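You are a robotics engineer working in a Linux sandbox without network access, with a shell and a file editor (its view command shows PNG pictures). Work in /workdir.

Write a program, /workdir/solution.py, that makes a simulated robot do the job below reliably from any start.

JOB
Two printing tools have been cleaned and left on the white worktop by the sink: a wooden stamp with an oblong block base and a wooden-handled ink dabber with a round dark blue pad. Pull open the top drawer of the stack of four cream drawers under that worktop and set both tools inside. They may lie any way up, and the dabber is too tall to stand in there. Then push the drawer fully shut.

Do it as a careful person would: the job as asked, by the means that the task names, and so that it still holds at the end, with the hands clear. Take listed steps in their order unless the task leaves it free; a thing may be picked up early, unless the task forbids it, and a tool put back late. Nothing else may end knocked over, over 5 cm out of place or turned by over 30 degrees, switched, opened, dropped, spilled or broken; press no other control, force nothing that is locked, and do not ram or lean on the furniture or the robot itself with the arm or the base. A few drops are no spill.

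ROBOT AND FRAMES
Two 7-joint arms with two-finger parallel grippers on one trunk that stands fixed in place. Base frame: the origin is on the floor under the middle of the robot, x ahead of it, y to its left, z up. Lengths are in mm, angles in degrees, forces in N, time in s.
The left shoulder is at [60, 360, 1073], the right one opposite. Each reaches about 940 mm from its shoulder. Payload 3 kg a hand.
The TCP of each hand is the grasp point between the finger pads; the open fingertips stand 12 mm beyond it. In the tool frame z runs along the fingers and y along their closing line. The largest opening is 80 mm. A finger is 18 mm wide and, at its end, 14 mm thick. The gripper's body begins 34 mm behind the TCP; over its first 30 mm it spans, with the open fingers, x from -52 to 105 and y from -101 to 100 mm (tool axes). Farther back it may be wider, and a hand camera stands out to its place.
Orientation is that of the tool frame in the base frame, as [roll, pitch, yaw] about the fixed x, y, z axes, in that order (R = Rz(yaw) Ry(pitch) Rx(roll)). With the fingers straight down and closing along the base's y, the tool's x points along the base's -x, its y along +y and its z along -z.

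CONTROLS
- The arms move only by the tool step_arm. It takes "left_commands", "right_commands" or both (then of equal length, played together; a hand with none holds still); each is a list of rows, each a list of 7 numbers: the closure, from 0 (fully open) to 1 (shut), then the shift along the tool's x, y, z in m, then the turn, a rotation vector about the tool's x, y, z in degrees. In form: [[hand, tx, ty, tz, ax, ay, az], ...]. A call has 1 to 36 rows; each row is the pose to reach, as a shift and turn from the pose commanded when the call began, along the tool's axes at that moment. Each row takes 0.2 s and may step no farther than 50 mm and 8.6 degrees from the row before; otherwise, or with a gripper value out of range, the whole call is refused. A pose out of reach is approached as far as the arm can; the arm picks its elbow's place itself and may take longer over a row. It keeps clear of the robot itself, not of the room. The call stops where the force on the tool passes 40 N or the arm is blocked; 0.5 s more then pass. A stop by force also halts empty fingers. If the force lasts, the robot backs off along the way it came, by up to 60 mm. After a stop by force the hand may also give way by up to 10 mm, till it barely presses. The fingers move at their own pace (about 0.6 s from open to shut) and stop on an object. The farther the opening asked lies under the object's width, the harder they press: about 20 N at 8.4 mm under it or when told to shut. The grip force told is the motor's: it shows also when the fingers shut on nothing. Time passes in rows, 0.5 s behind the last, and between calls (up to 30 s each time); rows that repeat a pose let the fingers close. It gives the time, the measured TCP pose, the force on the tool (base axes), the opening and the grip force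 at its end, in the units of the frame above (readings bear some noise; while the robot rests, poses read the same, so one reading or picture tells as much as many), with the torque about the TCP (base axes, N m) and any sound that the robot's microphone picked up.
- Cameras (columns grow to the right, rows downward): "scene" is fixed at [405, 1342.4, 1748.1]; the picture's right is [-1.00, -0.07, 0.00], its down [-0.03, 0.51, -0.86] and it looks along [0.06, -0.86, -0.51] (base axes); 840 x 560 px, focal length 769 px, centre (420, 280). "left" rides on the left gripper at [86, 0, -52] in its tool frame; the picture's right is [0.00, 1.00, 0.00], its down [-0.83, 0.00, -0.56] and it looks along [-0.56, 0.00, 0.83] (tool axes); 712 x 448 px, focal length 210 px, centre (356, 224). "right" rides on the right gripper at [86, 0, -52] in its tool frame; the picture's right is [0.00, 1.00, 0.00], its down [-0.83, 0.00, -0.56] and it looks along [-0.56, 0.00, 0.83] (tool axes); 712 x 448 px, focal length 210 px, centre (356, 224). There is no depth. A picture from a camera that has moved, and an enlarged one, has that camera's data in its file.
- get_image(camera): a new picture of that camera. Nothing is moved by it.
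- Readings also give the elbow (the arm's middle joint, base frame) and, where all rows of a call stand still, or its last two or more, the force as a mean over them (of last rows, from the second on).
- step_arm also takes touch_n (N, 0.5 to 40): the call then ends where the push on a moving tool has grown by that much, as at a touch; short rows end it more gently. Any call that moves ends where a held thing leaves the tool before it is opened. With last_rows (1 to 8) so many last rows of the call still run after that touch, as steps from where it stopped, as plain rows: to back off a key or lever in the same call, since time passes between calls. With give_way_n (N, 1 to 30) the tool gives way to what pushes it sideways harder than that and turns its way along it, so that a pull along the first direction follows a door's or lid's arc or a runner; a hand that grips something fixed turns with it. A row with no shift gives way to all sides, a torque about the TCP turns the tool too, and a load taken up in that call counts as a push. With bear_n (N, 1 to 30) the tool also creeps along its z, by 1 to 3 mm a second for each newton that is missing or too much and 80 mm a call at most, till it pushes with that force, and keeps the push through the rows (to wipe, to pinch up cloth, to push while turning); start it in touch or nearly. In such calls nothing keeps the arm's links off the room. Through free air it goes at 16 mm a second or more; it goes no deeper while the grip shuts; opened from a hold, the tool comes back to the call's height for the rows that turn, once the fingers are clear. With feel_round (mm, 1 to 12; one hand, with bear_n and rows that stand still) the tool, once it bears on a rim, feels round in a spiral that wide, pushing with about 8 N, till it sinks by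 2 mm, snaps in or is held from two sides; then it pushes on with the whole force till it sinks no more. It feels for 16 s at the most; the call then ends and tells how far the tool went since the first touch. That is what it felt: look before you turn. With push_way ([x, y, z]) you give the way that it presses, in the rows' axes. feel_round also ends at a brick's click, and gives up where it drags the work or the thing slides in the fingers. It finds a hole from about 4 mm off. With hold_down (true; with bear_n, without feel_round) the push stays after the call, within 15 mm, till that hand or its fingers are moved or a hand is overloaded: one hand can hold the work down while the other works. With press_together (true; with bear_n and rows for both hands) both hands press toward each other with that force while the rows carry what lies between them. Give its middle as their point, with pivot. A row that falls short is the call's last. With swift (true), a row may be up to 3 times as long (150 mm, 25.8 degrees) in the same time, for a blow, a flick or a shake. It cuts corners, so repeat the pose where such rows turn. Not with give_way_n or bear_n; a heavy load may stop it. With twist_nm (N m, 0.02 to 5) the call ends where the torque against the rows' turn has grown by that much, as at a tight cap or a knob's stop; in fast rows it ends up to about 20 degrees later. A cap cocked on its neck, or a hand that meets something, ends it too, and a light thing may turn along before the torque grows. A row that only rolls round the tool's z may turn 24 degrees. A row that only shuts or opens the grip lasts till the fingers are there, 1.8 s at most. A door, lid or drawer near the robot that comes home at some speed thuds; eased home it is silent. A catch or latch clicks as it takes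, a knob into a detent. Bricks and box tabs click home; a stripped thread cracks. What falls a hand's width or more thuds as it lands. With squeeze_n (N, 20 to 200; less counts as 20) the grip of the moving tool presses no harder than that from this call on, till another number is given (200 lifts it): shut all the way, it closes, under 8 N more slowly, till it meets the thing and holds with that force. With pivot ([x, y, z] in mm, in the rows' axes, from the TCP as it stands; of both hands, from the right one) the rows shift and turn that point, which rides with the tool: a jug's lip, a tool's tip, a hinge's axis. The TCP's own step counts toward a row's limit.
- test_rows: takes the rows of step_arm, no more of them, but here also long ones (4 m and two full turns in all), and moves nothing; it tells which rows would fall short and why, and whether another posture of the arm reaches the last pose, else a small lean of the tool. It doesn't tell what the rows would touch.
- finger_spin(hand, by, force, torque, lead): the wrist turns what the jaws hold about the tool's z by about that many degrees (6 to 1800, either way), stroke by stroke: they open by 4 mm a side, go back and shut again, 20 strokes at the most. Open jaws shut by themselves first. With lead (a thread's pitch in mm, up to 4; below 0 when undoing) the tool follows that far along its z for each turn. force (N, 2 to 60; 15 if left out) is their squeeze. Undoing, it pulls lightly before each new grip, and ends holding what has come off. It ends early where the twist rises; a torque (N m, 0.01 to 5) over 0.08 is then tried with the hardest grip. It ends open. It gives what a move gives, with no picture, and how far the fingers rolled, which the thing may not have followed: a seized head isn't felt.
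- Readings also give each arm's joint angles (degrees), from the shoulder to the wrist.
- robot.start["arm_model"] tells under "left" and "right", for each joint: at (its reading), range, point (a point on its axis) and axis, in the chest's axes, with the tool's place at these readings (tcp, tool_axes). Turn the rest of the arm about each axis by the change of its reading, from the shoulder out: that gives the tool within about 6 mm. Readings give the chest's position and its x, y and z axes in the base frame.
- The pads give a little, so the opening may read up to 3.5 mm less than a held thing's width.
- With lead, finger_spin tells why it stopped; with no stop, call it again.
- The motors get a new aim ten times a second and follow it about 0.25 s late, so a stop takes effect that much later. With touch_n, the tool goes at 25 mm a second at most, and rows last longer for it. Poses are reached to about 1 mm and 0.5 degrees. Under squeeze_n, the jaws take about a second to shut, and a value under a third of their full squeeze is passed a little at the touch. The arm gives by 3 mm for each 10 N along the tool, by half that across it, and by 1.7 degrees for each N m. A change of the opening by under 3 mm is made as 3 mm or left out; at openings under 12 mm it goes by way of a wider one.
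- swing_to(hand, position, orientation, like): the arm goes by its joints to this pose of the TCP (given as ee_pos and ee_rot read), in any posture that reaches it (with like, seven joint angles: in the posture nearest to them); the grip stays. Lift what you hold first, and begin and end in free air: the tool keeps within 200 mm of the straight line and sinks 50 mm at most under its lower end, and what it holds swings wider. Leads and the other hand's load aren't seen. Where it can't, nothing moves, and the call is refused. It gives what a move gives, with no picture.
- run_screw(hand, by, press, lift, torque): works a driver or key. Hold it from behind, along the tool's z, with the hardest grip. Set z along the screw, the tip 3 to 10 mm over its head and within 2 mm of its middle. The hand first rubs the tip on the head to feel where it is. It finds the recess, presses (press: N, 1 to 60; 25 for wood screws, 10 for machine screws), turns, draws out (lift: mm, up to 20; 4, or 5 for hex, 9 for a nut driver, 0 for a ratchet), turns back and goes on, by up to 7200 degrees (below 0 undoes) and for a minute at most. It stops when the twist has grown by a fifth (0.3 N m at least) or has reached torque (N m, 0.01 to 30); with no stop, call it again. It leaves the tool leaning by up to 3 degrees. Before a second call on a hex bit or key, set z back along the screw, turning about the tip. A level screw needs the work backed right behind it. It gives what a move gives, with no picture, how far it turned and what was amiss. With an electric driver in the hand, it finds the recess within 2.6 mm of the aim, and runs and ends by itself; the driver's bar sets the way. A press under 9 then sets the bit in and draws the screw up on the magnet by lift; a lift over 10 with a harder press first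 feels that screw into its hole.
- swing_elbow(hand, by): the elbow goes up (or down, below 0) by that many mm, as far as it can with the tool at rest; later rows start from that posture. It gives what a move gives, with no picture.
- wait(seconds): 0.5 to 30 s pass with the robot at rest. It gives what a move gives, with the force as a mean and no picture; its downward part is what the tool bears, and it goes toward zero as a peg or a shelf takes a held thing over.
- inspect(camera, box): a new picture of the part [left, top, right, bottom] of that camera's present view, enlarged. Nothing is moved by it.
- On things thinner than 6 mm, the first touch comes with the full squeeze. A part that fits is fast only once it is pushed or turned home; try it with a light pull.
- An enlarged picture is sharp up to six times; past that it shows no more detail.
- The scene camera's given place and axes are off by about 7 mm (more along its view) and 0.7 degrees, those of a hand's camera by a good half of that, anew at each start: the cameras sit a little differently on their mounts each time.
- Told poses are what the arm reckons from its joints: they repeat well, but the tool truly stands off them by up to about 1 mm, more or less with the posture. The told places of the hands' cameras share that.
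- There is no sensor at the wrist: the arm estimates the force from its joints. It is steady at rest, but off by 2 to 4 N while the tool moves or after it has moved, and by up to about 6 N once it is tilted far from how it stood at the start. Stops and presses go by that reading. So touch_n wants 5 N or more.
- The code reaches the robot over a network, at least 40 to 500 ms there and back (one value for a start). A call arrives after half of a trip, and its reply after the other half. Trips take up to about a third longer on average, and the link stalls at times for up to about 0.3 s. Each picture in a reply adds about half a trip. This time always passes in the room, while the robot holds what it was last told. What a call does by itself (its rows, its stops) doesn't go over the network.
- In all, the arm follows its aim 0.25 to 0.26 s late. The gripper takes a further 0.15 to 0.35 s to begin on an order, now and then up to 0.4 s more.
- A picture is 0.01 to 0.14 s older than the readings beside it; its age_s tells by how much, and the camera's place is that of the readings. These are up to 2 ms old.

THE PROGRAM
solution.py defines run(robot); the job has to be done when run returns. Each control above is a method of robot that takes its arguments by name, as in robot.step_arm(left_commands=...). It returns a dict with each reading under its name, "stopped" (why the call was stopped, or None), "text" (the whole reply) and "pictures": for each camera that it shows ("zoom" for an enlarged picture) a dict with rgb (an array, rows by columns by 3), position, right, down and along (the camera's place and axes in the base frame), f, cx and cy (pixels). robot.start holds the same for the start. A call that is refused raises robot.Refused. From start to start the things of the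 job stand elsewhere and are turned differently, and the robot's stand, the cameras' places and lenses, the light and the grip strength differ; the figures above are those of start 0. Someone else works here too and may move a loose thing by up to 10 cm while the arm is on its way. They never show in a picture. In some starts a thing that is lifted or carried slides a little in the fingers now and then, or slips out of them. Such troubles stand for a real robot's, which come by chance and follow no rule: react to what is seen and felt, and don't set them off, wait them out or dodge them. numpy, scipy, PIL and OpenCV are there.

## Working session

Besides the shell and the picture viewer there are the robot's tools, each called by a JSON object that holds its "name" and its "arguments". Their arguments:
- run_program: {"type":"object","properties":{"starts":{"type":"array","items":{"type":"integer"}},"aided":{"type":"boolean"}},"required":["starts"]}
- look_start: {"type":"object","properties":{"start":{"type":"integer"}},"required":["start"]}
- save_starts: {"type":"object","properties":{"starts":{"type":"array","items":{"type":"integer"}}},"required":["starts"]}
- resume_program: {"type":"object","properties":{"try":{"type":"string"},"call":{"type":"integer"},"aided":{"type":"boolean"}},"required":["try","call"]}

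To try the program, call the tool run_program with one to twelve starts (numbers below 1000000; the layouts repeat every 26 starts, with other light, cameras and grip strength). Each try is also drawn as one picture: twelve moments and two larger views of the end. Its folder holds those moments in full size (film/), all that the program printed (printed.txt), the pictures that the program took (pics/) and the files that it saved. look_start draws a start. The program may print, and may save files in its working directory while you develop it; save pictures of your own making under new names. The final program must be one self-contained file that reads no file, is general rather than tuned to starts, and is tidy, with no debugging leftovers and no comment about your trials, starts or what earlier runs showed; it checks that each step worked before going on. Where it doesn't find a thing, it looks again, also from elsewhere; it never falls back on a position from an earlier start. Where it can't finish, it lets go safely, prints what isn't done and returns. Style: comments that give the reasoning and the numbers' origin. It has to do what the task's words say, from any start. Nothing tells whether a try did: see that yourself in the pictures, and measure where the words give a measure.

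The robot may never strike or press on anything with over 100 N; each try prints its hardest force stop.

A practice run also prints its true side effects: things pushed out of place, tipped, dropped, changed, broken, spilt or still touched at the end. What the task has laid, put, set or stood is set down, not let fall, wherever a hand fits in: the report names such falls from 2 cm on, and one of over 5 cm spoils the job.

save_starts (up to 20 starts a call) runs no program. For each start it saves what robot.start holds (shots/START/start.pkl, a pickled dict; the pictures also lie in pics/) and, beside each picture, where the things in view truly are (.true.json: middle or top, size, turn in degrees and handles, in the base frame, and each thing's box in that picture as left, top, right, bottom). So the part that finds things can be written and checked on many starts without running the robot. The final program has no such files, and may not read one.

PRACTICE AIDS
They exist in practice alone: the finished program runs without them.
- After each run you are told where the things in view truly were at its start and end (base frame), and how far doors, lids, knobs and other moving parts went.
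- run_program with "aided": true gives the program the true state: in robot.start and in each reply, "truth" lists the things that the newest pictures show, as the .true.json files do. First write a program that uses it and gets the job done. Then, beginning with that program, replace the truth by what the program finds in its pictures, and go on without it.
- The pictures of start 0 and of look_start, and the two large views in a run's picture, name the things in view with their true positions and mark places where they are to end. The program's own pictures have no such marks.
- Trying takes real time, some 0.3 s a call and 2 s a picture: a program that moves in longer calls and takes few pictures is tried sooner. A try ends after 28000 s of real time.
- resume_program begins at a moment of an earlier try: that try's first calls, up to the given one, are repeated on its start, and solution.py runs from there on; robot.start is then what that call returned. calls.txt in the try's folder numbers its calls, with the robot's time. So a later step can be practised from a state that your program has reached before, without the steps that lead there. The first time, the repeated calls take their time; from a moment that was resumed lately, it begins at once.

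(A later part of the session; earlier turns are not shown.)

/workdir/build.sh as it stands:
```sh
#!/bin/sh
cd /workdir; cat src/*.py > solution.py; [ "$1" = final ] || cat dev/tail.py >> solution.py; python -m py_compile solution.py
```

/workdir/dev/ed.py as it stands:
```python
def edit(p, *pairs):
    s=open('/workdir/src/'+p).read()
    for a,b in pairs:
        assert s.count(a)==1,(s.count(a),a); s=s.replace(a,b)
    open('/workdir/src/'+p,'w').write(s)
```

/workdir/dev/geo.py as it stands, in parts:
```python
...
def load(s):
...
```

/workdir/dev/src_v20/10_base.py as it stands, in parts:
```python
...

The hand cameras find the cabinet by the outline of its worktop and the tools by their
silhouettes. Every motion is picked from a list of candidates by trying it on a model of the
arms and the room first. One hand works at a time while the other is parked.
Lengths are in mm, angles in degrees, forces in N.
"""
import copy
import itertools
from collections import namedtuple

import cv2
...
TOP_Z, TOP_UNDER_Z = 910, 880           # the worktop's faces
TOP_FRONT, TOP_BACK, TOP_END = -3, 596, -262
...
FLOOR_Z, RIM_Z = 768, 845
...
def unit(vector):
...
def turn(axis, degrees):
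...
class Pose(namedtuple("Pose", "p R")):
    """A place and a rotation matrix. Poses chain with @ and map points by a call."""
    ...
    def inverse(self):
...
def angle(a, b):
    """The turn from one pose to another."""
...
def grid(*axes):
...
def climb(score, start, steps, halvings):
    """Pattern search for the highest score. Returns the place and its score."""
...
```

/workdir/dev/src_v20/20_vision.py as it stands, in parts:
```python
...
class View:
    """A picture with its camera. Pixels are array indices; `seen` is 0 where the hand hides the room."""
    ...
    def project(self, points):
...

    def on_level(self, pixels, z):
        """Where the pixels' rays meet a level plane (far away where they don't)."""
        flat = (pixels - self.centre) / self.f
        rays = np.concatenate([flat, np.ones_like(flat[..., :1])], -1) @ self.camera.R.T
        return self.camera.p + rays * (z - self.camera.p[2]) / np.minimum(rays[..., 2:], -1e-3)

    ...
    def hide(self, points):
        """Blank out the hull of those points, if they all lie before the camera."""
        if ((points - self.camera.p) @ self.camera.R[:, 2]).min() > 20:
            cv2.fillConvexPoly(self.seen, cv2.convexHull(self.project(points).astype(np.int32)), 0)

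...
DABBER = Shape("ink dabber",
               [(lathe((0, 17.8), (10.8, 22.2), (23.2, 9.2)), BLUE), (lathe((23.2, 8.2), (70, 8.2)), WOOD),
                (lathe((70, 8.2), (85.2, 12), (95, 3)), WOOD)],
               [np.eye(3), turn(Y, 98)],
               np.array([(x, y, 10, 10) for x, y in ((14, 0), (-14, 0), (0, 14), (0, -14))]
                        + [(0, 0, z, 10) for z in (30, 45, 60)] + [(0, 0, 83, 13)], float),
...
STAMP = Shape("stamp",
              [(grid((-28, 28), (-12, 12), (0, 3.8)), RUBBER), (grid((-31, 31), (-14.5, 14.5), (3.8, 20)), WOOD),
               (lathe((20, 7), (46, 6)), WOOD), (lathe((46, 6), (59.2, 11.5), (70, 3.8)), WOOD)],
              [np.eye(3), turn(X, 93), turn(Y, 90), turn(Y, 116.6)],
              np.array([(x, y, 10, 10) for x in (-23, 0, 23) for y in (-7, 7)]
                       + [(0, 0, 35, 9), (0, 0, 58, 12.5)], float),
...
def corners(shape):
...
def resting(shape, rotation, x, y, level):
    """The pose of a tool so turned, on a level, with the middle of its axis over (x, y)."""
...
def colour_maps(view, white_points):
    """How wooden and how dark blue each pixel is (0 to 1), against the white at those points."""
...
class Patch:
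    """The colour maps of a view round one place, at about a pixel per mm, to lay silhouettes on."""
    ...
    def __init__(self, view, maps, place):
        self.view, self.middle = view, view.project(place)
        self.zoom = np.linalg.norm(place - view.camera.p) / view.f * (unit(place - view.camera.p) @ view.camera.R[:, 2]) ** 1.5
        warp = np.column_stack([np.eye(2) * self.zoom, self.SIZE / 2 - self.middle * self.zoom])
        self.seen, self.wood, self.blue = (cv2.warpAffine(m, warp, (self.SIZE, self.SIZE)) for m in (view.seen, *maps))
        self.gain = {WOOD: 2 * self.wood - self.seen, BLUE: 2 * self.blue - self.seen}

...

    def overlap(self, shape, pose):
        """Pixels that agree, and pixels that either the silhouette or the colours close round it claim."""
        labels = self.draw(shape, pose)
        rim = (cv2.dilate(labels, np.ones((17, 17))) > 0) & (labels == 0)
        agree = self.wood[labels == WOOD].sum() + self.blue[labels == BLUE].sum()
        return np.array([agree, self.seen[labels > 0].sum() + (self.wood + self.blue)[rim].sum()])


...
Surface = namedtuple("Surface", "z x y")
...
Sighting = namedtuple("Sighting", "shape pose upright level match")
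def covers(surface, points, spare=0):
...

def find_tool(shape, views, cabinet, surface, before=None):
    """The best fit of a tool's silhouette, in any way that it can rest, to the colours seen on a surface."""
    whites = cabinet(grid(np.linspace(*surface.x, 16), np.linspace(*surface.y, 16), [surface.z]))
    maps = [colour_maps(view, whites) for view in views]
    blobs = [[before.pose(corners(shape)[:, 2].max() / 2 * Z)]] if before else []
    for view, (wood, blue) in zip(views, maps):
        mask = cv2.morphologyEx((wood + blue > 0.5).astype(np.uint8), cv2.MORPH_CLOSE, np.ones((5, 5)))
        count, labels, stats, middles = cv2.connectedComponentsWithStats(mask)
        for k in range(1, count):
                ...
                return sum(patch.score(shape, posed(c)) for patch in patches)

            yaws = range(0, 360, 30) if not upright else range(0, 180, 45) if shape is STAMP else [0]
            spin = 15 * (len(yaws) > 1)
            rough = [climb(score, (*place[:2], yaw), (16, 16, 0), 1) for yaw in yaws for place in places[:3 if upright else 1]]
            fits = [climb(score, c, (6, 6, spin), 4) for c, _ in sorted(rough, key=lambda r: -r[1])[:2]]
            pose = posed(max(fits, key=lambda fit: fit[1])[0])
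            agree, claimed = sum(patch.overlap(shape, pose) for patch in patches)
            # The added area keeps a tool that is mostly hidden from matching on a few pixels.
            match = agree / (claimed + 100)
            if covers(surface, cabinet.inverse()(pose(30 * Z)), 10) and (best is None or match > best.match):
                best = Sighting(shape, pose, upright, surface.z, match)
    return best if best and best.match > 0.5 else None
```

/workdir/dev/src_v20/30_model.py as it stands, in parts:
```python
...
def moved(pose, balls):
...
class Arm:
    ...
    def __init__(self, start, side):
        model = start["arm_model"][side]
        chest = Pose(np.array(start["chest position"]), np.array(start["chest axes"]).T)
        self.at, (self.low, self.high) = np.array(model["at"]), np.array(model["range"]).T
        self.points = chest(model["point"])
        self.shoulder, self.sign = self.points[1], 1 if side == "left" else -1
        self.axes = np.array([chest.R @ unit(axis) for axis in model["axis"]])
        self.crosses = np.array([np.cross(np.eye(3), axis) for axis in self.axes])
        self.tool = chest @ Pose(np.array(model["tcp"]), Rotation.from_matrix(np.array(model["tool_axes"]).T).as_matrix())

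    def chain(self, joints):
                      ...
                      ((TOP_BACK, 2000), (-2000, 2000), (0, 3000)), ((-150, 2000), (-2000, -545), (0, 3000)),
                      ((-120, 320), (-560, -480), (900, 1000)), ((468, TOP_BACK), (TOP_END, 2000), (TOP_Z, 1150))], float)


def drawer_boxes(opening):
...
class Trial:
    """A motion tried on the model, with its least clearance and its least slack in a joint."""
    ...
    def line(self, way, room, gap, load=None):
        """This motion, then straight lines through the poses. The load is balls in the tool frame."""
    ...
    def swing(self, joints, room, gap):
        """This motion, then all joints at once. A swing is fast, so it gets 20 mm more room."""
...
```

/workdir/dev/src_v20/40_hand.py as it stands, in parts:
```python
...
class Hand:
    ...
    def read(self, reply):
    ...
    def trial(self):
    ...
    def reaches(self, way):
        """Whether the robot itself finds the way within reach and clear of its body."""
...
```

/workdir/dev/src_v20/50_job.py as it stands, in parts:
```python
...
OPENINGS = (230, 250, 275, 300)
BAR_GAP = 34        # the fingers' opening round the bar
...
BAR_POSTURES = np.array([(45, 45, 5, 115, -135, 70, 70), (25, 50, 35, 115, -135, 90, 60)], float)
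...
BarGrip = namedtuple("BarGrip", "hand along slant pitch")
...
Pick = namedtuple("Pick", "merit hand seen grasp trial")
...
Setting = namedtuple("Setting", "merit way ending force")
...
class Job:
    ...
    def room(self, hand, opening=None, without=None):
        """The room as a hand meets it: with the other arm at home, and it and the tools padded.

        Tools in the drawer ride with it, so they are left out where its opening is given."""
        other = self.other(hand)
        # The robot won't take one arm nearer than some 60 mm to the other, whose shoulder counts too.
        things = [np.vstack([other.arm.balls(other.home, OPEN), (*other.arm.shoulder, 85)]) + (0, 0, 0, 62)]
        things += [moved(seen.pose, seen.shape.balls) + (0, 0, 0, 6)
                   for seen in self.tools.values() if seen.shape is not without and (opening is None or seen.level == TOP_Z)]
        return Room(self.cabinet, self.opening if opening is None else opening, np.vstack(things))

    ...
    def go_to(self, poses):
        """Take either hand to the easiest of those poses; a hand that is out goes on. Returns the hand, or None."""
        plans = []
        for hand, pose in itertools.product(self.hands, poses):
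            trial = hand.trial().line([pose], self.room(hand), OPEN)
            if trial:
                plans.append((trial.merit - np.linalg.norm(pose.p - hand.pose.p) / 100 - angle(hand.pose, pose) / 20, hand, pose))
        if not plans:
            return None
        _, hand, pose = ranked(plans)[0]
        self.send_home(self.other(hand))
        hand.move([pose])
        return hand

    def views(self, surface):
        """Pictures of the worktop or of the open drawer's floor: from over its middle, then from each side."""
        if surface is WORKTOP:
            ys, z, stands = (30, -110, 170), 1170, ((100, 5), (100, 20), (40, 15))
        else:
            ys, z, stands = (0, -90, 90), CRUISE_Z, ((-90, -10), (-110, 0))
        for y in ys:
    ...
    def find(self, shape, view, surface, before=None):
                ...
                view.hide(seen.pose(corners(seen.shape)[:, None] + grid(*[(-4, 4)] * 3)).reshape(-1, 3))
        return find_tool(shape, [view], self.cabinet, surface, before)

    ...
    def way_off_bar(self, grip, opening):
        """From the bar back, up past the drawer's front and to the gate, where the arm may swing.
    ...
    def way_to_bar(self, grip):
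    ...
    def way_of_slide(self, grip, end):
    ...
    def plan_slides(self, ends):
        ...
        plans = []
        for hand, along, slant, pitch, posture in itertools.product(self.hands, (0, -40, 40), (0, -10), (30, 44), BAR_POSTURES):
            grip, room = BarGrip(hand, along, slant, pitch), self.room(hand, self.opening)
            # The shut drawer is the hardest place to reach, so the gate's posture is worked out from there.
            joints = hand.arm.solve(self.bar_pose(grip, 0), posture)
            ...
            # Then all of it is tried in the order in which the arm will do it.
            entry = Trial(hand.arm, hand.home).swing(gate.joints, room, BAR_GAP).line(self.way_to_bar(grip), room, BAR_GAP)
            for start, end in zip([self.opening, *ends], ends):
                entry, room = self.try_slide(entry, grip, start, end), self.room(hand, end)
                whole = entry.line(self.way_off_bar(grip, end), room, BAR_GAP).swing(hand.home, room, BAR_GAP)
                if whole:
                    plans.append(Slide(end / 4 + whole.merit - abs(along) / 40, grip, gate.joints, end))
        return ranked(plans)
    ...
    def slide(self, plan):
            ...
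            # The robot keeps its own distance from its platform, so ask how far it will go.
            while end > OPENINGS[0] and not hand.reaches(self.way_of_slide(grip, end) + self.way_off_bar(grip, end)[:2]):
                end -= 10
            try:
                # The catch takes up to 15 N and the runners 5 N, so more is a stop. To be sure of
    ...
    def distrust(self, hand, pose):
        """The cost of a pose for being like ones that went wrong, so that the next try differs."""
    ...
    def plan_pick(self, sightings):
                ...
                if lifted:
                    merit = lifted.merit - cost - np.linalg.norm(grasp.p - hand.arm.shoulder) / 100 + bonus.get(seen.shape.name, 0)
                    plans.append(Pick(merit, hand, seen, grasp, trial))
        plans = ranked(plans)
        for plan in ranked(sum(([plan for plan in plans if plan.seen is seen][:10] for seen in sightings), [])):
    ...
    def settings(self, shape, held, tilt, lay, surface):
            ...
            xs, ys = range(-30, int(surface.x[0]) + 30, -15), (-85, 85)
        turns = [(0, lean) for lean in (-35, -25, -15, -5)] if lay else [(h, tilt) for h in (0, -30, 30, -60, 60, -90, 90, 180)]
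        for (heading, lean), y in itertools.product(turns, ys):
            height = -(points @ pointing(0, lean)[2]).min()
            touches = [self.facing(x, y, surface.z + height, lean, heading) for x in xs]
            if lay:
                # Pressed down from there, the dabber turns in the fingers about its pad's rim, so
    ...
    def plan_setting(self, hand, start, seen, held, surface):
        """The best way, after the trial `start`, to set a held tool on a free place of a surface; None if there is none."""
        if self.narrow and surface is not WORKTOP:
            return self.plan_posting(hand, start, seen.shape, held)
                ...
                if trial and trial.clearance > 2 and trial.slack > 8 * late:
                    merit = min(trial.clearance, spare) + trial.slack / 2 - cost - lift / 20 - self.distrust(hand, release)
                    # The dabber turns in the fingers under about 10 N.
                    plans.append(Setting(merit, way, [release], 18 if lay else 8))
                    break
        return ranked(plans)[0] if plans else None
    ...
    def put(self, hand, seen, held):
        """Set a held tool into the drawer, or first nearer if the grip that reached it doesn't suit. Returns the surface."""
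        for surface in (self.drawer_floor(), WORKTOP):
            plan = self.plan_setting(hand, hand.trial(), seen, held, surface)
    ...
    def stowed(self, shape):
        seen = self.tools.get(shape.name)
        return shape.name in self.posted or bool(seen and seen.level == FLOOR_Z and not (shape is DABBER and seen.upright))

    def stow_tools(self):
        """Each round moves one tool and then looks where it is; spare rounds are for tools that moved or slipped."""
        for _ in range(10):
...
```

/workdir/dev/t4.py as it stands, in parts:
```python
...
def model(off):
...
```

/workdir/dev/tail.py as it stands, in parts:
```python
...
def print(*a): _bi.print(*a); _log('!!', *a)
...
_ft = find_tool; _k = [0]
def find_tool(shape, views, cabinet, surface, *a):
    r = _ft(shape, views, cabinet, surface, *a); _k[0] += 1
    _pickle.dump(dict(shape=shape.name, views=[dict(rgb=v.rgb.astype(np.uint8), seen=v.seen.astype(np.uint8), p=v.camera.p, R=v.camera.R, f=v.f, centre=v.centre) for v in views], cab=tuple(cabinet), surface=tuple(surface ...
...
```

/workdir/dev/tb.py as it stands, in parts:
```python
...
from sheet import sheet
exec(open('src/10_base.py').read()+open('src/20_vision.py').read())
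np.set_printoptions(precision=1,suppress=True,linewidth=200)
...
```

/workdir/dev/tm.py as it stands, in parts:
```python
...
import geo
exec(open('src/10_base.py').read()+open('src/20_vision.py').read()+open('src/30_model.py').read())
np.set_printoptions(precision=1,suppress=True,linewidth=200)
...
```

```bash
cd /workdir && cat > /tmp/e.py <<'EOF'
import sys; sys.path.insert(0,'/workdir/dev')
from ed import edit
edit('10_base.py',
('''The hand cameras find the cabinet by the outline of its worktop and the tools by their
silhouettes. Every motion is picked from a list of candidates by trying it on a model of the
arms and the room first. One hand works at a time while the other is parked.
Lengths are in mm, angles in degrees, forces in N.
''','''The hand cameras find the cabinet by the outline of its worktop and the tools by their
silhouettes. A hand pulls the drawer open by its bar; the stamp is stood in it and the dabber laid
down; a look confirms each of them; then the drawer is pushed in till its catch takes. If the
robot's own platform lets the drawer out only a little, the tools go in through the slot that is left.

Every motion is picked from a list of candidates by trying it on a model of the arms and the room
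first. One hand works at a time while the other is parked.
Lengths are in mm, angles in degrees, forces in N.
'''))

s=open('/workdir/src/20_vision.py').read()
i=s.index('def find_tool(')
s=s[:i]+'''def blobs(view, maps, cabinet, surface):
    """For each patch of a tool's colours and size, the places over the surface where its middle may be."""
    wood, blue = maps
    mask = cv2.morphologyEx((wood + blue > 0.5).astype(np.uint8), cv2.MORPH_CLOSE, np.ones((5, 5)))
    count, labels, stats, middles = cv2.connectedComponentsWithStats(mask)
    for k in range(1, count):
        # That may be half way up a tool, on its foot or on its knob.
        places = [view.on_level(middles[k], surface.z + height) for height in (30, 10, 55)]
        area = stats[k, cv2.CC_STAT_AREA] * (view.depth(places[0]) / view.f) ** 2
        # A tool shows 1000 to 3000 square mm; parts of it may be hidden, or both may overlap.
        if 300 < area < 20000 and covers(surface, cabinet.inverse()(places[0]), 60) and wood[labels == k].mean() > 0.2:
            yield places


def fit(shape, rest, patch, places, level):
    """The pose in which a tool, resting that way near those places, best explains the patch."""
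    def posed(c):
        return resting(shape, turn(Z, c[2]) @ rest, c[0], c[1], level)

    def score(c):
        return patch.score(shape, posed(c))

    # A standing stamp looks the same after half a turn, a standing dabber after any.
    if rest[2, 2] > 0.99:
        yaws = range(0, 180, 45) if shape is STAMP else [0]
    else:
        yaws, places = range(0, 360, 30), places[:1]
    rough = [climb(score, (*place[:2], yaw), (16, 16, 0), 1) for yaw in yaws for place in places]
    fine = [climb(score, c, (6, 6, 15 * (len(yaws) > 1)), 4) for c, _ in sorted(rough, key=lambda r: -r[1])[:2]]
    return posed(max(fine, key=lambda r: r[1])[0])


def find_tool(shape, view, cabinet, surface, before=None):
    """The best fit of a tool's silhouette, in any way that it can rest, to the colours on a surface; None if poor."""
    maps = colour_maps(view, cabinet(grid(np.linspace(*surface.x, 16), np.linspace(*surface.y, 16), [surface.z])))
    starts = [[before.pose(corners(shape)[:, 2].max() / 2 * Z)]] if before else []
    for places in blobs(view, maps, cabinet, surface):
        if all(np.linalg.norm(places[0] - known[0]) > 25 for known in starts):
            starts.append(places)
    best = None
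    for places in (places for places in starts if view.depth(places[0]) > 50):
        patch = Patch(view, maps, places[0])
        for rest in shape.rests:
            pose = fit(shape, rest, patch, places, surface.z)
            match = patch.match(shape, pose)
            if covers(surface, cabinet.inverse()(pose(30 * Z)), 10) and (best is None or match > best.match):
                best = Sighting(shape, pose, rest[2, 2] > 0.99, surface.z, match)
    # A tool in clear view matches by 0.7 to 0.9.
    return best if best and best.match > 0.5 else None
'''
open('/workdir/src/20_vision.py','w').write(s)
edit('20_vision.py',
('''    def on_level(self, pixels, z):''','''    def depth(self, points):
        return (points - self.camera.p) @ self.camera.R[:, 2]

    def on_level(self, pixels, z):'''),
('''if ((points - self.camera.p) @ self.camera.R[:, 2]).min() > 20:''','''if self.depth(points).min() > 20:'''),
('''        self.view, self.middle = view, view.project(place)
        self.zoom = np.linalg.norm(place - view.camera.p) / view.f * (unit(place - view.camera.p) @ view.camera.R[:, 2]) ** 1.5
''','''        self.view, self.middle = view, view.project(place)
        # The wide lens stretches things toward the picture's rim.
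        distance = np.linalg.norm(place - view.camera.p)
        self.zoom = distance / view.f * (view.depth(place) / distance) ** 1.5
'''),
('''    def overlap(self, shape, pose):
        """Pixels that agree, and pixels that either the silhouette or the colours close round it claim."""
''','''    def match(self, shape, pose):
        """Pixels that agree, as a share of those that either the silhouette or the colours close round it claim."""
'''),
('''        return np.array([agree, self.seen[labels > 0].sum() + (self.wood + self.blue)[rim].sum()])
''','''        # The added area keeps a tool that is mostly hidden from matching on a few pixels.
        return agree / (self.seen[labels > 0].sum() + (self.wood + self.blue)[rim].sum() + 100)
'''))
edit('30_model.py',
('''        self.tool = chest @ Pose(np.array(model["tcp"]), Rotation.from_matrix(np.array(model["tool_axes"]).T).as_matrix())
''','''        tool_axes = Rotation.from_matrix(np.array(model["tool_axes"]).T).as_matrix()
        self.tool = chest @ Pose(np.array(model["tcp"]), tool_axes)
'''),
('''                      ((-120, 320), (-560, -480), (900, 1000)), ((468, TOP_BACK), (TOP_END, 2000), (TOP_Z, 1150))], float)
''','''                      ((-120, 320), (-560, -480), (900, 1000)),
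                      ((468, TOP_BACK), (TOP_END, 2000), (TOP_Z, 1150))], float)
'''))
edit('50_job.py',
('''        things += [moved(seen.pose, seen.shape.balls) + (0, 0, 0, 6)
                   for seen in self.tools.values() if seen.shape is not without and (opening is None or seen.level == TOP_Z)]
''','''        things += [moved(seen.pose, seen.shape.balls) + (0, 0, 0, 6) for seen in self.tools.values()
                   if seen.shape is not without and (opening is None or seen.level == TOP_Z)]
'''),
('''                plans.append((trial.merit - np.linalg.norm(pose.p - hand.pose.p) / 100 - angle(hand.pose, pose) / 20, hand, pose))
''','''                effort = np.linalg.norm(pose.p - hand.pose.p) / 100 + angle(hand.pose, pose) / 20
                plans.append((trial.merit - effort, hand, pose))
'''),
('''find_tool(shape, [view], self.cabinet''','''find_tool(shape, view, self.cabinet'''),
('''        for hand, along, slant, pitch, posture in itertools.product(self.hands, (0, -40, 40), (0, -10), (30, 44), BAR_POSTURES):
            grip, room = BarGrip(hand, along, slant, pitch), self.room(hand, self.opening)
''','''        grips = itertools.starmap(BarGrip, itertools.product(self.hands, (0, -40, 40), (0, -10), (30, 44)))
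        for grip, posture in itertools.product(grips, BAR_POSTURES):
            hand, room = grip.hand, self.room(grip.hand, self.opening)
'''),
('''            entry = Trial(hand.arm, hand.home).swing(gate.joints, room, BAR_GAP).line(self.way_to_bar(grip), room, BAR_GAP)
''','''            entry = Trial(hand.arm, hand.home).swing(gate.joints, room, BAR_GAP)
            entry = entry.line(self.way_to_bar(grip), room, BAR_GAP)
'''),
('''whole.merit - abs(along) / 40''','''whole.merit - abs(grip.along) / 40'''),
('''            while end > OPENINGS[0] and not hand.reaches(self.way_of_slide(grip, end) + self.way_off_bar(grip, end)[:2]):
                end -= 10
''','''            while end > OPENINGS[0]:
                if hand.reaches(self.way_of_slide(grip, end) + self.way_off_bar(grip, end)[:2]):
                    break
                end -= 10
'''),
('''                    merit = lifted.merit - cost - np.linalg.norm(grasp.p - hand.arm.shoulder) / 100 + bonus.get(seen.shape.name, 0)
                    plans.append(Pick(merit, hand, seen, grasp, trial))
''','''                    cost += np.linalg.norm(grasp.p - hand.arm.shoulder) / 100 - bonus.get(seen.shape.name, 0)
                    plans.append(Pick(lifted.merit - cost, hand, seen, grasp, trial))
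'''),
('''        turns = [(0, lean) for lean in (-35, -25, -15, -5)] if lay else [(h, tilt) for h in (0, -30, 30, -60, 60, -90, 90, 180)]
''','''        if lay:
            turns = [(0, lean) for lean in (-35, -25, -15, -5)]
        else:
            turns = [(heading, tilt) for heading in (0, -30, 30, -60, 60, -90, 90, 180)]
'''),
('''        """The best way, after the trial `start`, to set a held tool on a free place of a surface; None if there is none."""
''','''        """The best way, after the trial `start`, to set a held tool on a free place of a surface, or None."""
'''),
('''                    merit = min(trial.clearance, spare) + trial.slack / 2 - cost - lift / 20 - self.distrust(hand, release)
                    # The dabber turns in the fingers under about 10 N.
                    plans.append(Setting(merit, way, [release], 18 if lay else 8))
''','''                    merit = min(trial.clearance, spare) + trial.slack / 2 - cost - lift / 20
                    # The dabber turns in the fingers under about 10 N.
                    plans.append(Setting(merit - self.distrust(hand, release), way, [release], 18 if lay else 8))
'''),
('''        """Set a held tool into the drawer, or first nearer if the grip that reached it doesn't suit. Returns the surface."""
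''','''        """Set a held tool into the drawer, or first nearer if this grip doesn't suit for that. Returns the surface."""
'''),
('''        """Pictures of the worktop''','''        """Pictures of the worktop'''),
)
EOF
python /tmp/e.py && awk 'length > 120 {print FILENAME":"FNR": "length": "$0}' src/*.py
```

```text
src/50_job.py:603: 123:         return shape.name in self.posted or bool(seen and seen.level == FLOOR_Z and not (shape is DABBER and seen.upright))
```

```bash
cd /workdir && cat > /tmp/e.py <<'EOF'
import sys; sys.path.insert(0,'/workdir/dev')
from ed import edit
edit('50_job.py',
('''        seen = self.tools.get(shape.name)
        return shape.name in self.posted or bool(seen and seen.level == FLOOR_Z and not (shape is DABBER and seen.upright))
''','''        seen = self.tools.get(shape.name)
        if seen is None:
            return shape.name in self.posted
        return seen.level == FLOOR_Z and not (shape is DABBER and seen.upright)
'''))
s=open('/workdir/dev/tail.py').read()
s=s.replace("def find_tool(shape, views, cabinet, surface, *a):\n    r = _ft(shape, views, cabinet, surface, *a);","def find_tool(shape, view, cabinet, surface, *a):\n    views = [view]; r = _ft(shape, view, cabinet, surface, *a);")
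open('/workdir/dev/tail.py','w').write(s)
EOF
python /tmp/e.py && ./build.sh final && cat dev/src_v20/*.py > /tmp/old_sol.py && cat > /tmp/reg.py <<'EOF'
import sys, glob, pickle, numpy as np, random
sys.path[:0]=['/tmp','/workdir']
import old_sol as O, solution as N
fs=sorted(glob.glob('/workdir/runs/026*/ft*.pkl')); random.seed(1); random.shuffle(fs)
for f in fs[:40]:
    d=pickle.load(open(f,'rb')); out=[]
    for M in (O,N):
        v=d['views'][0]
        view=M.View(dict(rgb=v['rgb'],right=v['R'][:,0],down=v['R'][:,1],along=v['R'][:,2],position=v['p'],f=v['f'],cx=v['centre'][0]+.5,cy=v['centre'][1]+.5)); view.seen=v['seen'].astype(np.float32)
        sh=M.STAMP if d['shape']=='stamp' else M.DABBER
        b=[M.Sighting(sh,M.Pose(*x[0]),x[1],x[2],1) for x in d['before']]
        r=M.find_tool(sh,[view] if M is O else view,M.Pose(*d['cab']),M.Surface(*d['surface']),*b)
        out.append(r)
    a,b=out
    print(f[-24:], (a is None, b is None) if a is None or b is None else (round(float(np.abs(a.pose.p-b.pose.p).max()),3), round(float(a.match-b.match),4), a.upright==b.upright))
EOF
python /tmp/reg.py
```

```text
s/026_start1051/ft02.pkl (0.0, 0.0, np.True_)
s/026_start1047/ft04.pkl (0.0, 0.0, np.True_)
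s/026_start1042/ft10.pkl (0.0, 0.0, np.True_)
uns/026_start26/ft05.pkl (0.0, 0.0, np.True_)
s/026_start1042/ft11.pkl (0.0, 0.0, np.True_)
s/026_start1065/ft03.pkl (0.0, 0.0, np.True_)
s/026_start1047/ft01.pkl (0.0, 0.0, np.True_)
s/026_start1057/ft09.pkl (0.0, 0.0, np.True_)
s/026_start1042/ft05.pkl (0.0, 0.0, np.True_)
s/026_start1049/ft08.pkl (0.0, 0.0, np.True_)
s/026_start1049/ft05.pkl (0.0, 0.0, np.True_)
s/026_start1061/ft07.pkl (0.0, 0.0, np.True_)
s/026_start1051/ft01.pkl (0.0, 0.0, np.True_)
s/026_start1065/ft01.pkl (0.0, 0.0, np.True_)
s/026_start1057/ft04.pkl (0.0, 0.0, np.True_)
s/026_start1061/ft09.pkl (0.0, 0.0, np.True_)
s/026_start1052/ft06.pkl (0.0, 0.0, np.True_)
s/026_start1053/ft09.pkl (0.0, 0.0, np.True_)
uns/026_start26/ft08.pkl (0.0, 0.0, np.True_)
s/026_start1045/ft06.pkl (0.0, 0.0, np.True_)
s/026_start1045/ft04.pkl (0.0, 0.0, np.True_)
s/026_start1061/ft05.pkl (0.0, 0.0, np.True_)
s/026_start1051/ft06.pkl (0.0, 0.0, np.True_)
s/026_start1057/ft01.pkl (0.0, 0.0, np.True_)
s/026_start1047/ft05.pkl (0.0, 0.0, np.True_)
s/026_start1047/ft03.pkl (0.0, 0.0, np.True_)
uns/026_start26/ft09.pkl (0.0, 0.0, np.True_)
s/026_start1061/ft06.pkl (0.0, 0.0, np.True_)
s/026_start1042/ft06.pkl (0.0, 0.0, np.True_)
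s/026_start1065/ft07.pkl (0.0, 0.0, np.True_)
s/026_start1061/ft02.pkl (0.0, 0.0, np.True_)
s/026_start1061/ft08.pkl (0.0, 0.0, np.True_)
uns/026_start26/ft03.pkl (0.0, 0.0, np.True_)
s/026_start1049/ft02.pkl (0.0, 0.0, np.True_)
s/026_start1058/ft06.pkl (0.0, 0.0, np.True_)
s/026_start1047/ft06.pkl (0.0, 0.0, np.True_)
s/026_start1051/ft05.pkl (0.0, 0.0, np.True_)
s/026_start1049/ft03.pkl (0.0, 0.0, np.True_)
s/026_start1049/ft09.pkl (0.0, 0.0, np.True_)
s/026_start1052/ft04.pkl (0.0, 0.0, np.True_)
```

```bash
cd /workdir && grep -H -E "Looking again|At the drawer|Giving|Trying" runs/0{12,13,14,15,16,17,18,19,20,21,22,23,24,25,26}*/printed.txt 2>/dev/null | cut -c1-200 | head -70
```

```text
runs/012_start11/printed.txt:At the drawer: the left hand stopped early (out of reach).
runs/012_start11/printed.txt:At the drawer: the left hand stopped early (stopped in row 28 (left hand): the force on the tool passed its limit at 40 N (the readings are from after the stop); the comma
runs/012_start11/printed.txt:Giving up: there is no room to slide the drawer far enough from where the robot stands.
runs/012_start13/printed.txt:Looking again: the right hand stopped early (stopped in row 9 (right hand): the force on the tool passed its limit at 40 N (the readings are from after the stop); the comm
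runs/012_start9/printed.txt:At the drawer: the left hand stopped early (out of reach).
runs/013_start11/printed.txt:Looking again: the left hand stopped early (stopped in row 5 (left hand): the arm was blocked (forearm on something outside); the commanded pose is now the measured one).
runs/013_start11/printed.txt:Looking again: the left hand stopped early (stopped in row 5 (left hand): the arm was blocked (forearm on something outside); the commanded pose is now the measured one).
runs/013_start11/printed.txt:Looking again: the left hand stopped early (stopped in row 5 (left hand): the arm was blocked (forearm on something outside); the commanded pose is now the measured one).
runs/013_start11/printed.txt:Looking again: the left hand stopped early (stopped in row 5 (left hand): the arm was blocked; the commanded pose is now the measured one).
runs/013_start11/printed.txt:Looking again: the left hand stopped early (stopped in row 5 (left hand): the arm was blocked; the commanded pose is now the measured one).
runs/013_start26/printed.txt:Looking again: the ink dabber is 62 mm from where it was seen.
runs/013_start26/printed.txt:Giving up: the ink dabber cannot be reached.
runs/014_start100/printed.txt:Looking again: the ink dabber is 57 mm from where it was seen.
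runs/014_start108/printed.txt:Looking again: the ink dabber is 64 mm from where it was seen.
runs/018_start18/printed.txt:Looking again: the ink dabber is 101 mm from where it was seen.
runs/019_start18/printed.txt:Looking again: the ink dabber is no longer as it was seen.
runs/019_start18/printed.txt:At the drawer: the left hand stopped early (stopped in row 1 (left hand): the force on the tool passed its limit at 40 N (the readings are from after the stop); the comman
runs/020_start18/printed.txt:Looking again: the ink dabber is no longer as it was seen.
runs/021_start1003/printed.txt:Giving up: the drawer meets the robot's platform after 80 mm, and the tools do not fit through the 22 mm that this leaves open.
runs/021_start1006/printed.txt:Looking again: the ink dabber is 55 mm from where it was seen.
runs/021_start1008/printed.txt:Giving up: the drawer meets the robot's platform after 80 mm, and the tools do not fit through the 22 mm that this leaves open.
runs/022_start1026/printed.txt:At the drawer: the left hand stopped early (stopped in row 1 (left hand): the force on the tool passed its limit at 40 N (the readings are from after the stop); the comm
runs/022_start1026/printed.txt:At the drawer: the left hand stopped early (stopped in row 1 (left hand): the force on the tool passed its limit at 40 N (the readings are from after the stop); the comm
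runs/022_start1027/printed.txt:Looking again: the ink dabber is no longer as it was seen.
runs/022_start1035/printed.txt:Looking again: the ink dabber is 82 mm from where it was seen.
runs/023_start1015/printed.txt:Looking again: injected slip.
runs/023_start1015/printed.txt:Looking again: injected slip.
runs/023_start1016/printed.txt:Looking again: injected slip.
runs/023_start1016/printed.txt:Looking again: the right hand stopped early (stopped in row 5 (right hand): the arm was blocked; the commanded pose is now the measured one).
runs/023_start1017/printed.txt:Looking again: injected slip.
runs/023_start1018/printed.txt:Looking again: injected slip.
runs/023_start1018/printed.txt:Looking again: injected slip.
runs/023_start1019/printed.txt:Looking again: injected slip.
runs/023_start1019/printed.txt:Looking again: injected slip.
runs/023_start1019/printed.txt:Looking again: the stamp is no longer as it was seen.
runs/023_start1020/printed.txt:Looking again: the ink dabber is 69 mm from where it was seen.
runs/023_start1020/printed.txt:Looking again: the right hand stopped early (stopped in row 5 (right hand): the arm was blocked (forearm on something outside); the commanded pose is now the measured on
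runs/023_start1021/printed.txt:Looking again: injected slip.
runs/023_start1021/printed.txt:Looking again: injected slip.
runs/023_start1021/printed.txt:Looking again: the stamp is no longer as it was seen.
runs/023_start1026/printed.txt:Looking again: injected slip.
runs/023_start1026/printed.txt:Looking again: injected slip.
runs/024_start1016/printed.txt:Looking again: injected slip.
runs/024_start1020/printed.txt:Looking again: injected slip.
runs/024_start1021/printed.txt:Looking again: injected slip.
runs/024_start1021/printed.txt:Looking again: the stamp is no longer as it was seen.
runs/024_start1021/printed.txt:Looking again: the ink dabber is 24 mm from where it was seen.
runs/024_start1021/printed.txt:Looking again: the ink dabber is no longer as it was seen.
runs/024_start1021/printed.txt:Looking again: the ink dabber is no longer as it was seen.
runs/024_start1021/printed.txt:Looking again: the ink dabber is no longer as it was seen.
runs/024_start1021/printed.txt:Looking again: the right hand stopped early (stopped in row 1 (right hand): the held thing left the tool; the commanded pose is now the measured one).
runs/024_start1021/printed.txt:Looking again: the left hand stopped early (stopped in row 7 (left hand): the held thing left the tool; the commanded pose is now the measured one).
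runs/024_start1021/printed.txt:Giving up: the stamp cannot be reached.
runs/024_start1036/printed.txt:Looking again: injected slip.
runs/024_start1039/printed.txt:Looking again: injected slip.
runs/024_start1039/printed.txt:Looking again: the ink dabber is 66 mm from where it was seen.
runs/024_start1039/printed.txt:Looking again: the left hand stopped early (stopped in row 27 (left hand): the arm was blocked (forearm on something outside); the commanded pose is now the measured one
runs/026_start1042/printed.txt:Looking again: the ink dabber is 80 mm from where it was seen.
```

```bash
cd /workdir && ls runs | awk -F_ '{print $1}' | uniq -c | tr '\n' ' '; ls runs/026_start1049; cat dev/inject.py
```

```text
      2 003       2 004       2 005       2 006       2 007       1 008       1 009       6 010       6 011      12 012       8 013      12 014       3 015       1 016       1 017       1 018       1 019       1 020       4 021      12 022       8 023       5 024       1 025      12 026 calls.txt
film
film.png
ft01.pkl
ft02.pkl
ft03.pkl
ft04.pkl
ft05.pkl
ft06.pkl
ft07.pkl
ft08.pkl
ft09.pkl
log.txt
pics
printed.txt
solution.py

# ---- fault injection for testing the recovery
_rng = None; _done = set(); _put = Job.put
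def _bad_put(s, hand, seen, held):
    global _rng
    if _rng is None: _rng = np.random.default_rng(int(s.robot.start['pictures']['left']['rgb'].sum()))
    if seen.shape.name in _done: return _put(s, hand, seen, held)
    _done.add(seen.shape.name)
    mode = _rng.choice(MODES[seen.shape.name]); print('INJECT', seen.shape.name, mode)
    if mode == 'none': return _put(s, hand, seen, held)
    if mode == 'stand':
        plan = s.plan_setting(hand, hand.trial(), seen._replace(upright=False), held, s.drawer_floor())
        if plan is None: print('no stand plan'); return _put(s, hand, seen, held)
        return _put(s, hand, seen._replace(upright=False), held)
    up = hand.aim.shifted(35 * Z); hand.move([up], step=12)
    if mode == 'top':
        for _ in range(30):
            a = _rng.uniform(0, 2 * np.pi); p = Pose(up.p + 10 * Z, turn((np.cos(a), np.sin(a), 0), 50) @ up.R)
            if hand.trial().line([p], s.room(hand, without=seen.shape), 40): hand.move([p]); break
    else:
        plan = s.plan_setting(hand, Trial(hand.arm, hand.joints), seen, held, s.drawer_floor())
        if plan: hand.move([Pose(plan.way[1].p, plan.way[1].R)], step=20)
    hand.set_gap(40); hand.set_gap(0)
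    raise Trouble('injected slip')
Job.put = _bad_put
MODES = {'stamp': ['drawer', 'top'], 'ink dabber': ['stand']}
_M = {'stamp': ['top', 'top', 'drawer', 'none'], 'ink dabber': ['top', 'top', 'top', 'drawer', 'stand']}
```

```bash
cd /workdir && ./build.sh && cat dev/inject.py >> solution.py && echo "MODES = _M" >> solution.py && python -m py_compile solution.py && for s in 1066 1067 1068 1069 1070 1071 1072 1073 1074 1076; do echo -n "$s:$((s%26)) "; done
```

```text
1066:0 1067:1 1068:2 1069:3 1070:4 1071:5 1072:6 1073:7 1074:8 1076:10 
```

{"name": "run_program", "arguments": {"starts": [1066,1067,1068,1069,1070,1071,1072,1073,1074,1076], "aided": true}}

```text
start 1066: the program ran to its end; ended at 254 s after 99 calls; force stops 0; side effects: ink dabber was let fall 2 cm into its place; picture: runs/027_start1066/film.png
truly, at the start (base frame, mm): top sink unit drawer middle [788.0, 123.0, 788.0], slid to 0.0 (shut 0.0, open 455.0); thank you stamp middle [745.0, 106.0, 945.0], turned 147.0 degrees; ink dabber middle [872.0, -42.0, 957.0], turned 164.0 degrees
truly, at the end (base frame, mm): top sink unit drawer middle [788.0, 123.0, 788.0], slid to -0.0 (shut 0.0, open 455.0); thank you stamp middle [789.0, 33.0, 802.0], turned 144.0 degrees; ink dabber middle [965.0, -108.0, 929.0], turned 38.0 degrees
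truly, parts that move: top sink unit drawer slides from 0 (shut) to 455 (open) mm: 0 at the start, 0 to 294 on the way, -0 at the end; second sink unit drawer slides from 0 (shut) to 455 (open) mm: 0 at the start, 0 to 0 on the way, 0 at the end; third sink unit drawer slides from 0 (shut) to 455 (open) mm: 0 at the start, 0 to 0 on the way, 0 at the end
INJECT stamp drawer
Looking again: injected slip.
INJECT ink dabber top
Looking again: injected slip.
Not done: the ink dabber does not lie in the drawer.

start 1067: the program ran to its end; ended at 338 s after 118 calls; force stops 0; side effects: none; picture: runs/027_start1067/film.png
truly, at the start (base frame, mm): top sink unit drawer middle [838.0, 73.0, 788.0], slid to 0.0 (shut 0.0, open 455.0); thank you stamp middle [844.0, 80.0, 945.0], turned 42.0 degrees; ink dabber middle [681.0, -89.0, 957.0], turned -79.0 degrees
truly, at the end (base frame, mm): top sink unit drawer middle [838.0, 73.0, 788.0], slid to 0.0 (shut 0.0, open 455.0); thank you stamp middle [850.0, -9.0, 802.0], turned 60.0 degrees; ink dabber middle [790.0, 157.0, 786.0], turned -135.0 degrees
truly, parts that move: top sink unit drawer slides from 0 (shut) to 455 (open) mm: 0 at the start, 0 to 295.3 on the way, 0 at the end; second sink unit drawer slides from 0 (shut) to 455 (open) mm: 0 at the start, 0 to 0 on the way, 0 at the end; third sink unit drawer slides from 0 (shut) to 455 (open) mm: 0 at the start, 0 to 0 on the way, 0 at the end
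INJECT ink dabber top
Looking again: injected slip.
INJECT stamp top
Looking again: injected slip.
Done: both tools are in the drawer and it is shut.

start 1068: the program ran to its end; ended at 280 s after 129 calls; force stops 0; side effects: stamp was dropped, not set down; picture: runs/027_start1068/film.png
truly, at the start (base frame, mm): top sink unit drawer middle [788.0, -77.0, 788.0], slid to 0.0 (shut 0.0, open 455.0); thank you stamp middle [684.0, -84.0, 945.0], turned 62.0 degrees; ink dabber middle [773.0, -297.0, 957.0], turned 156.0 degrees
truly, at the end (base frame, mm): top sink unit drawer middle [788.0, -77.0, 788.0], slid to -0.0 (shut 0.0, open 455.0); thank you stamp middle [935.0, -244.0, 783.0], turned 60.0 degrees; ink dabber middle [740.0, -161.0, 786.0], turned 44.0 degrees
truly, parts that move: top sink unit drawer slides from 0 (shut) to 455 (open) mm: 0 at the start, 0 to 294.3 on the way, -0 at the end; second sink unit drawer slides from 0 (shut) to 455 (open) mm: 0 at the start, 0 to 0 on the way, 0 at the end; third sink unit drawer slides from 0 (shut) to 455 (open) mm: 0 at the start, 0 to 0 on the way, 0 at the end
INJECT stamp drawer
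Looking again: injected slip.
INJECT ink dabber top
Looking again: injected slip.
Not done: the stamp does not lie in the drawer.

start 1069: the program ran to its end; ended at 246 s after 98 calls; force stops 0; side effects: none; picture: runs/027_start1069/film.png
truly, at the start (base frame, mm): top sink unit drawer middle [788.0, -77.0, 788.0], slid to 0.0 (shut 0.0, open 455.0); thank you stamp middle [704.0, -17.0, 945.0], turned -53.0 degrees; ink dabber middle [597.0, -164.0, 957.0], turned 40.0 degrees
truly, at the end (base frame, mm): top sink unit drawer middle [788.0, -77.0, 788.0], slid to 0.0 (shut 0.0, open 455.0); thank you stamp middle [787.0, 9.0, 802.0], turned -53.0 degrees; ink dabber middle [739.0, -162.0, 786.0], turned 87.0 degrees
truly, parts that move: top sink unit drawer slides from 0 (shut) to 455 (open) mm: 0 at the start, 0 to 296.7 on the way, 0 at the end; second sink unit drawer slides from 0 (shut) to 455 (open) mm: 0 at the start, 0 to 0 on the way, 0 at the end; third sink unit drawer slides from 0 (shut) to 455 (open) mm: 0 at the start, 0 to 0 on the way, 0 at the end
INJECT stamp none
INJECT ink dabber top
Looking again: injected slip.
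Done: both tools are in the drawer and it is shut.

start 1070: the program ran to its end; ended at 286 s after 108 calls; force stops 0; side effects: dabber on the floor; dabber was dropped, not set down; picture: runs/027_start1070/film.png
truly, at the start (base frame, mm): top sink unit drawer middle [738.0, 73.0, 788.0], slid to 0.0 (shut 0.0, open 455.0); thank you stamp middle [531.0, 129.0, 945.0], turned 54.0 degrees; ink dabber middle [528.0, -138.0, 957.0], turned -156.0 degrees; plastic cup middle [870.0, 150.0, 952.0], turned 90.0 degrees
truly, at the end (base frame, mm): top sink unit drawer middle [738.0, 73.0, 788.0], slid to 0.0 (shut 0.0, open 455.0); thank you stamp middle [739.0, -13.0, 802.0], turned 65.0 degrees; ink dabber middle [407.0, -194.0, 19.0], turned -110.0 degrees
truly, parts that move: top sink unit drawer slides from 0 (shut) to 455 (open) mm: 0 at the start, 0 to 296.1 on the way, 0 at the end; second sink unit drawer slides from 0 (shut) to 455 (open) mm: 0 at the start, 0 to 0 on the way, 0 at the end; third sink unit drawer slides from 0 (shut) to 455 (open) mm: 0 at the start, 0 to 0 on the way, 0 at the end
INJECT stamp top
Looking again: injected slip.
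INJECT ink dabber top
Looking again: injected slip.
Not done: the ink dabber does not lie in the drawer.

start 1071: the program ran to its end; ended at 306 s after 127 calls; force stops 0; side effects: none; picture: runs/027_start1071/film.png
truly, at the start (base frame, mm): top sink unit drawer middle [738.0, -77.0, 788.0], slid to 0.0 (shut 0.0, open 455.0); thank you stamp middle [529.0, 116.0, 945.0], turned 27.0 degrees; ink dabber middle [672.0, -129.0, 957.0], turned 97.0 degrees
truly, at the end (base frame, mm): top sink unit drawer middle [738.0, -77.0, 788.0], slid to -0.0 (shut 0.0, open 455.0); thank you stamp middle [736.0, -161.0, 802.0], turned 54.0 degrees; ink dabber middle [651.0, 9.0, 786.0], turned 89.0 degrees
truly, parts that move: top sink unit drawer slides from 0 (shut) to 455 (open) mm: 0 at the start, 0 to 296 on the way, -0 at the end; second sink unit drawer slides from 0 (shut) to 455 (open) mm: 0 at the start, 0 to 0 on the way, 0 at the end; third sink unit drawer slides from 0 (shut) to 455 (open) mm: 0 at the start, 0 to 0 on the way, 0 at the end
INJECT stamp top
Looking again: injected slip.
Looking again: the ink dabber is 80 mm from where it was seen.
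INJECT ink dabber top
Looking again: injected slip.
Done: both tools are in the drawer and it is shut.

start 1072: the program ran to its end; ended at 302 s after 116 calls; force stops 0; side effects: dabber was dropped, not set down; picture: runs/027_start1072/film.png
truly, at the start (base frame, mm): top sink unit drawer middle [738.0, 23.0, 788.0], slid to 0.0 (shut 0.0, open 455.0); thank you stamp middle [736.0, -80.0, 945.0], turned 69.0 degrees; ink dabber middle [622.0, -207.0, 957.0], turned 31.0 degrees; plastic cup middle [960.0, 55.0, 952.0], turned 90.0 degrees
truly, at the end (base frame, mm): top sink unit drawer middle [738.0, 23.0, 788.0], slid to 0.0 (shut 0.0, open 455.0); thank you stamp middle [722.0, 102.0, 802.0], turned 116.0 degrees; ink dabber middle [696.0, -87.0, 786.0], turned 69.0 degrees
truly, parts that move: top sink unit drawer slides from 0 (shut) to 455 (open) mm: 0 at the start, 0 to 295.4 on the way, 0 at the end; second sink unit drawer slides from 0 (shut) to 455 (open) mm: 0 at the start, 0 to 0 on the way, 0 at the end; third sink unit drawer slides from 0 (shut) to 455 (open) mm: 0 at the start, 0 to 0 on the way, 0 at the end
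INJECT stamp top
Looking again: injected slip.
Looking again: the ink dabber is 82 mm from where it was seen.
INJECT ink dabber drawer
Looking again: injected slip.
Done: both tools are in the drawer and it is shut.

start 1073: the program ran to its end; ended at 299 s after 115 calls; force stops 0; side effects: stamp was dropped, not set down; picture: runs/027_start1073/film.png
truly, at the start (base frame, mm): top sink unit drawer middle [788.0, -27.0, 788.0], slid to 0.0 (shut 0.0, open 455.0); thank you stamp middle [809.0, -57.0, 945.0], turned 153.0 degrees; ink dabber middle [856.0, -144.0, 957.0], turned 118.0 degrees
truly, at the end (base frame, mm): top sink unit drawer middle [788.0, -27.0, 788.0], slid to 0.1 (shut 0.0, open 455.0); thank you stamp middle [819.0, -73.0, 783.0], turned 138.0 degrees; ink dabber middle [714.0, 48.0, 786.0], turned 72.0 degrees
truly, parts that move: top sink unit drawer slides from 0 (shut) to 455 (open) mm: 0 at the start, 0 to 296.2 on the way, 0.1 at the end; second sink unit drawer slides from 0 (shut) to 455 (open) mm: 0 at the start, 0 to 0 on the way, 0 at the end; third sink unit drawer slides from 0 (shut) to 455 (open) mm: 0 at the start, 0 to 0 on the way, 0 at the end
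INJECT stamp drawer
Looking again: injected slip.
Looking again: the ink dabber is 64 mm from where it was seen.
INJECT ink dabber stand
Done: both tools are in the drawer and it is shut.

start 1074: the program ran to its end; ended at 318 s after 128 calls; force stops 0; side effects: none; picture: runs/027_start1074/film.png
truly, at the start (base frame, mm): top sink unit drawer middle [738.0, 23.0, 788.0], slid to 0.0 (shut 0.0, open 455.0); thank you stamp middle [571.0, 182.0, 945.0], turned -138.0 degrees; ink dabber middle [693.0, -22.0, 957.0], turned 65.0 degrees
truly, at the end (base frame, mm): top sink unit drawer middle [738.0, 23.0, 788.0], slid to 0.0 (shut 0.0, open 455.0); thank you stamp middle [738.0, -64.0, 802.0], turned -115.0 degrees; ink dabber middle [665.0, 107.0, 786.0], turned 106.0 degrees
truly, parts that move: top sink unit drawer slides from 0 (shut) to 455 (open) mm: 0 at the start, 0 to 297.1 on the way, 0 at the end; second sink unit drawer slides from 0 (shut) to 455 (open) mm: 0 at the start, 0 to 0 on the way, 0 at the end; third sink unit drawer slides from 0 (shut) to 455 (open) mm: 0 at the start, 0 to 0 on the way, 0 at the end
INJECT stamp top
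Looking again: injected slip.
Looking again: the ink dabber is 63 mm from where it was seen.
INJECT ink dabber stand
Done: both tools are in the drawer and it is shut.

start 1076: the program ran to its end; ended at 282 s after 106 calls; force stops 0; side effects: dabber was dropped, not set down; picture: runs/027_start1076/film.png
truly, at the start (base frame, mm): top sink unit drawer middle [738.0, 73.0, 788.0], slid to 0.0 (shut 0.0, open 455.0); thank you stamp middle [529.0, -7.0, 945.0], turned 57.0 degrees; ink dabber middle [551.0, -93.0, 957.0], turned 71.0 degrees; washing-up liquid middle [1000.0, -80.0, 1022.0], turned -90.0 degrees; plastic cup middle [960.0, 23.0, 952.0], turned 90.0 degrees
truly, at the end (base frame, mm): top sink unit drawer middle [738.0, 73.0, 788.0], slid to 0.0 (shut 0.0, open 455.0); thank you stamp middle [737.0, -10.0, 802.0], turned 65.0 degrees; ink dabber middle [664.0, 26.0, 786.0], turned 109.0 degrees
truly, parts that move: top sink unit drawer slides from 0 (shut) to 455 (open) mm: 0 at the start, 0 to 295.2 on the way, 0 at the end; second sink unit drawer slides from 0 (shut) to 455 (open) mm: 0 at the start, 0 to 0 on the way, 0 at the end; third sink unit drawer slides from 0 (shut) to 455 (open) mm: 0 at the start, 0 to 0 on the way, 0 at the end
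INJECT stamp top
Looking again: injected slip.
INJECT ink dabber drawer
Looking again: injected slip.
Done: both tools are in the drawer and it is shut.
```

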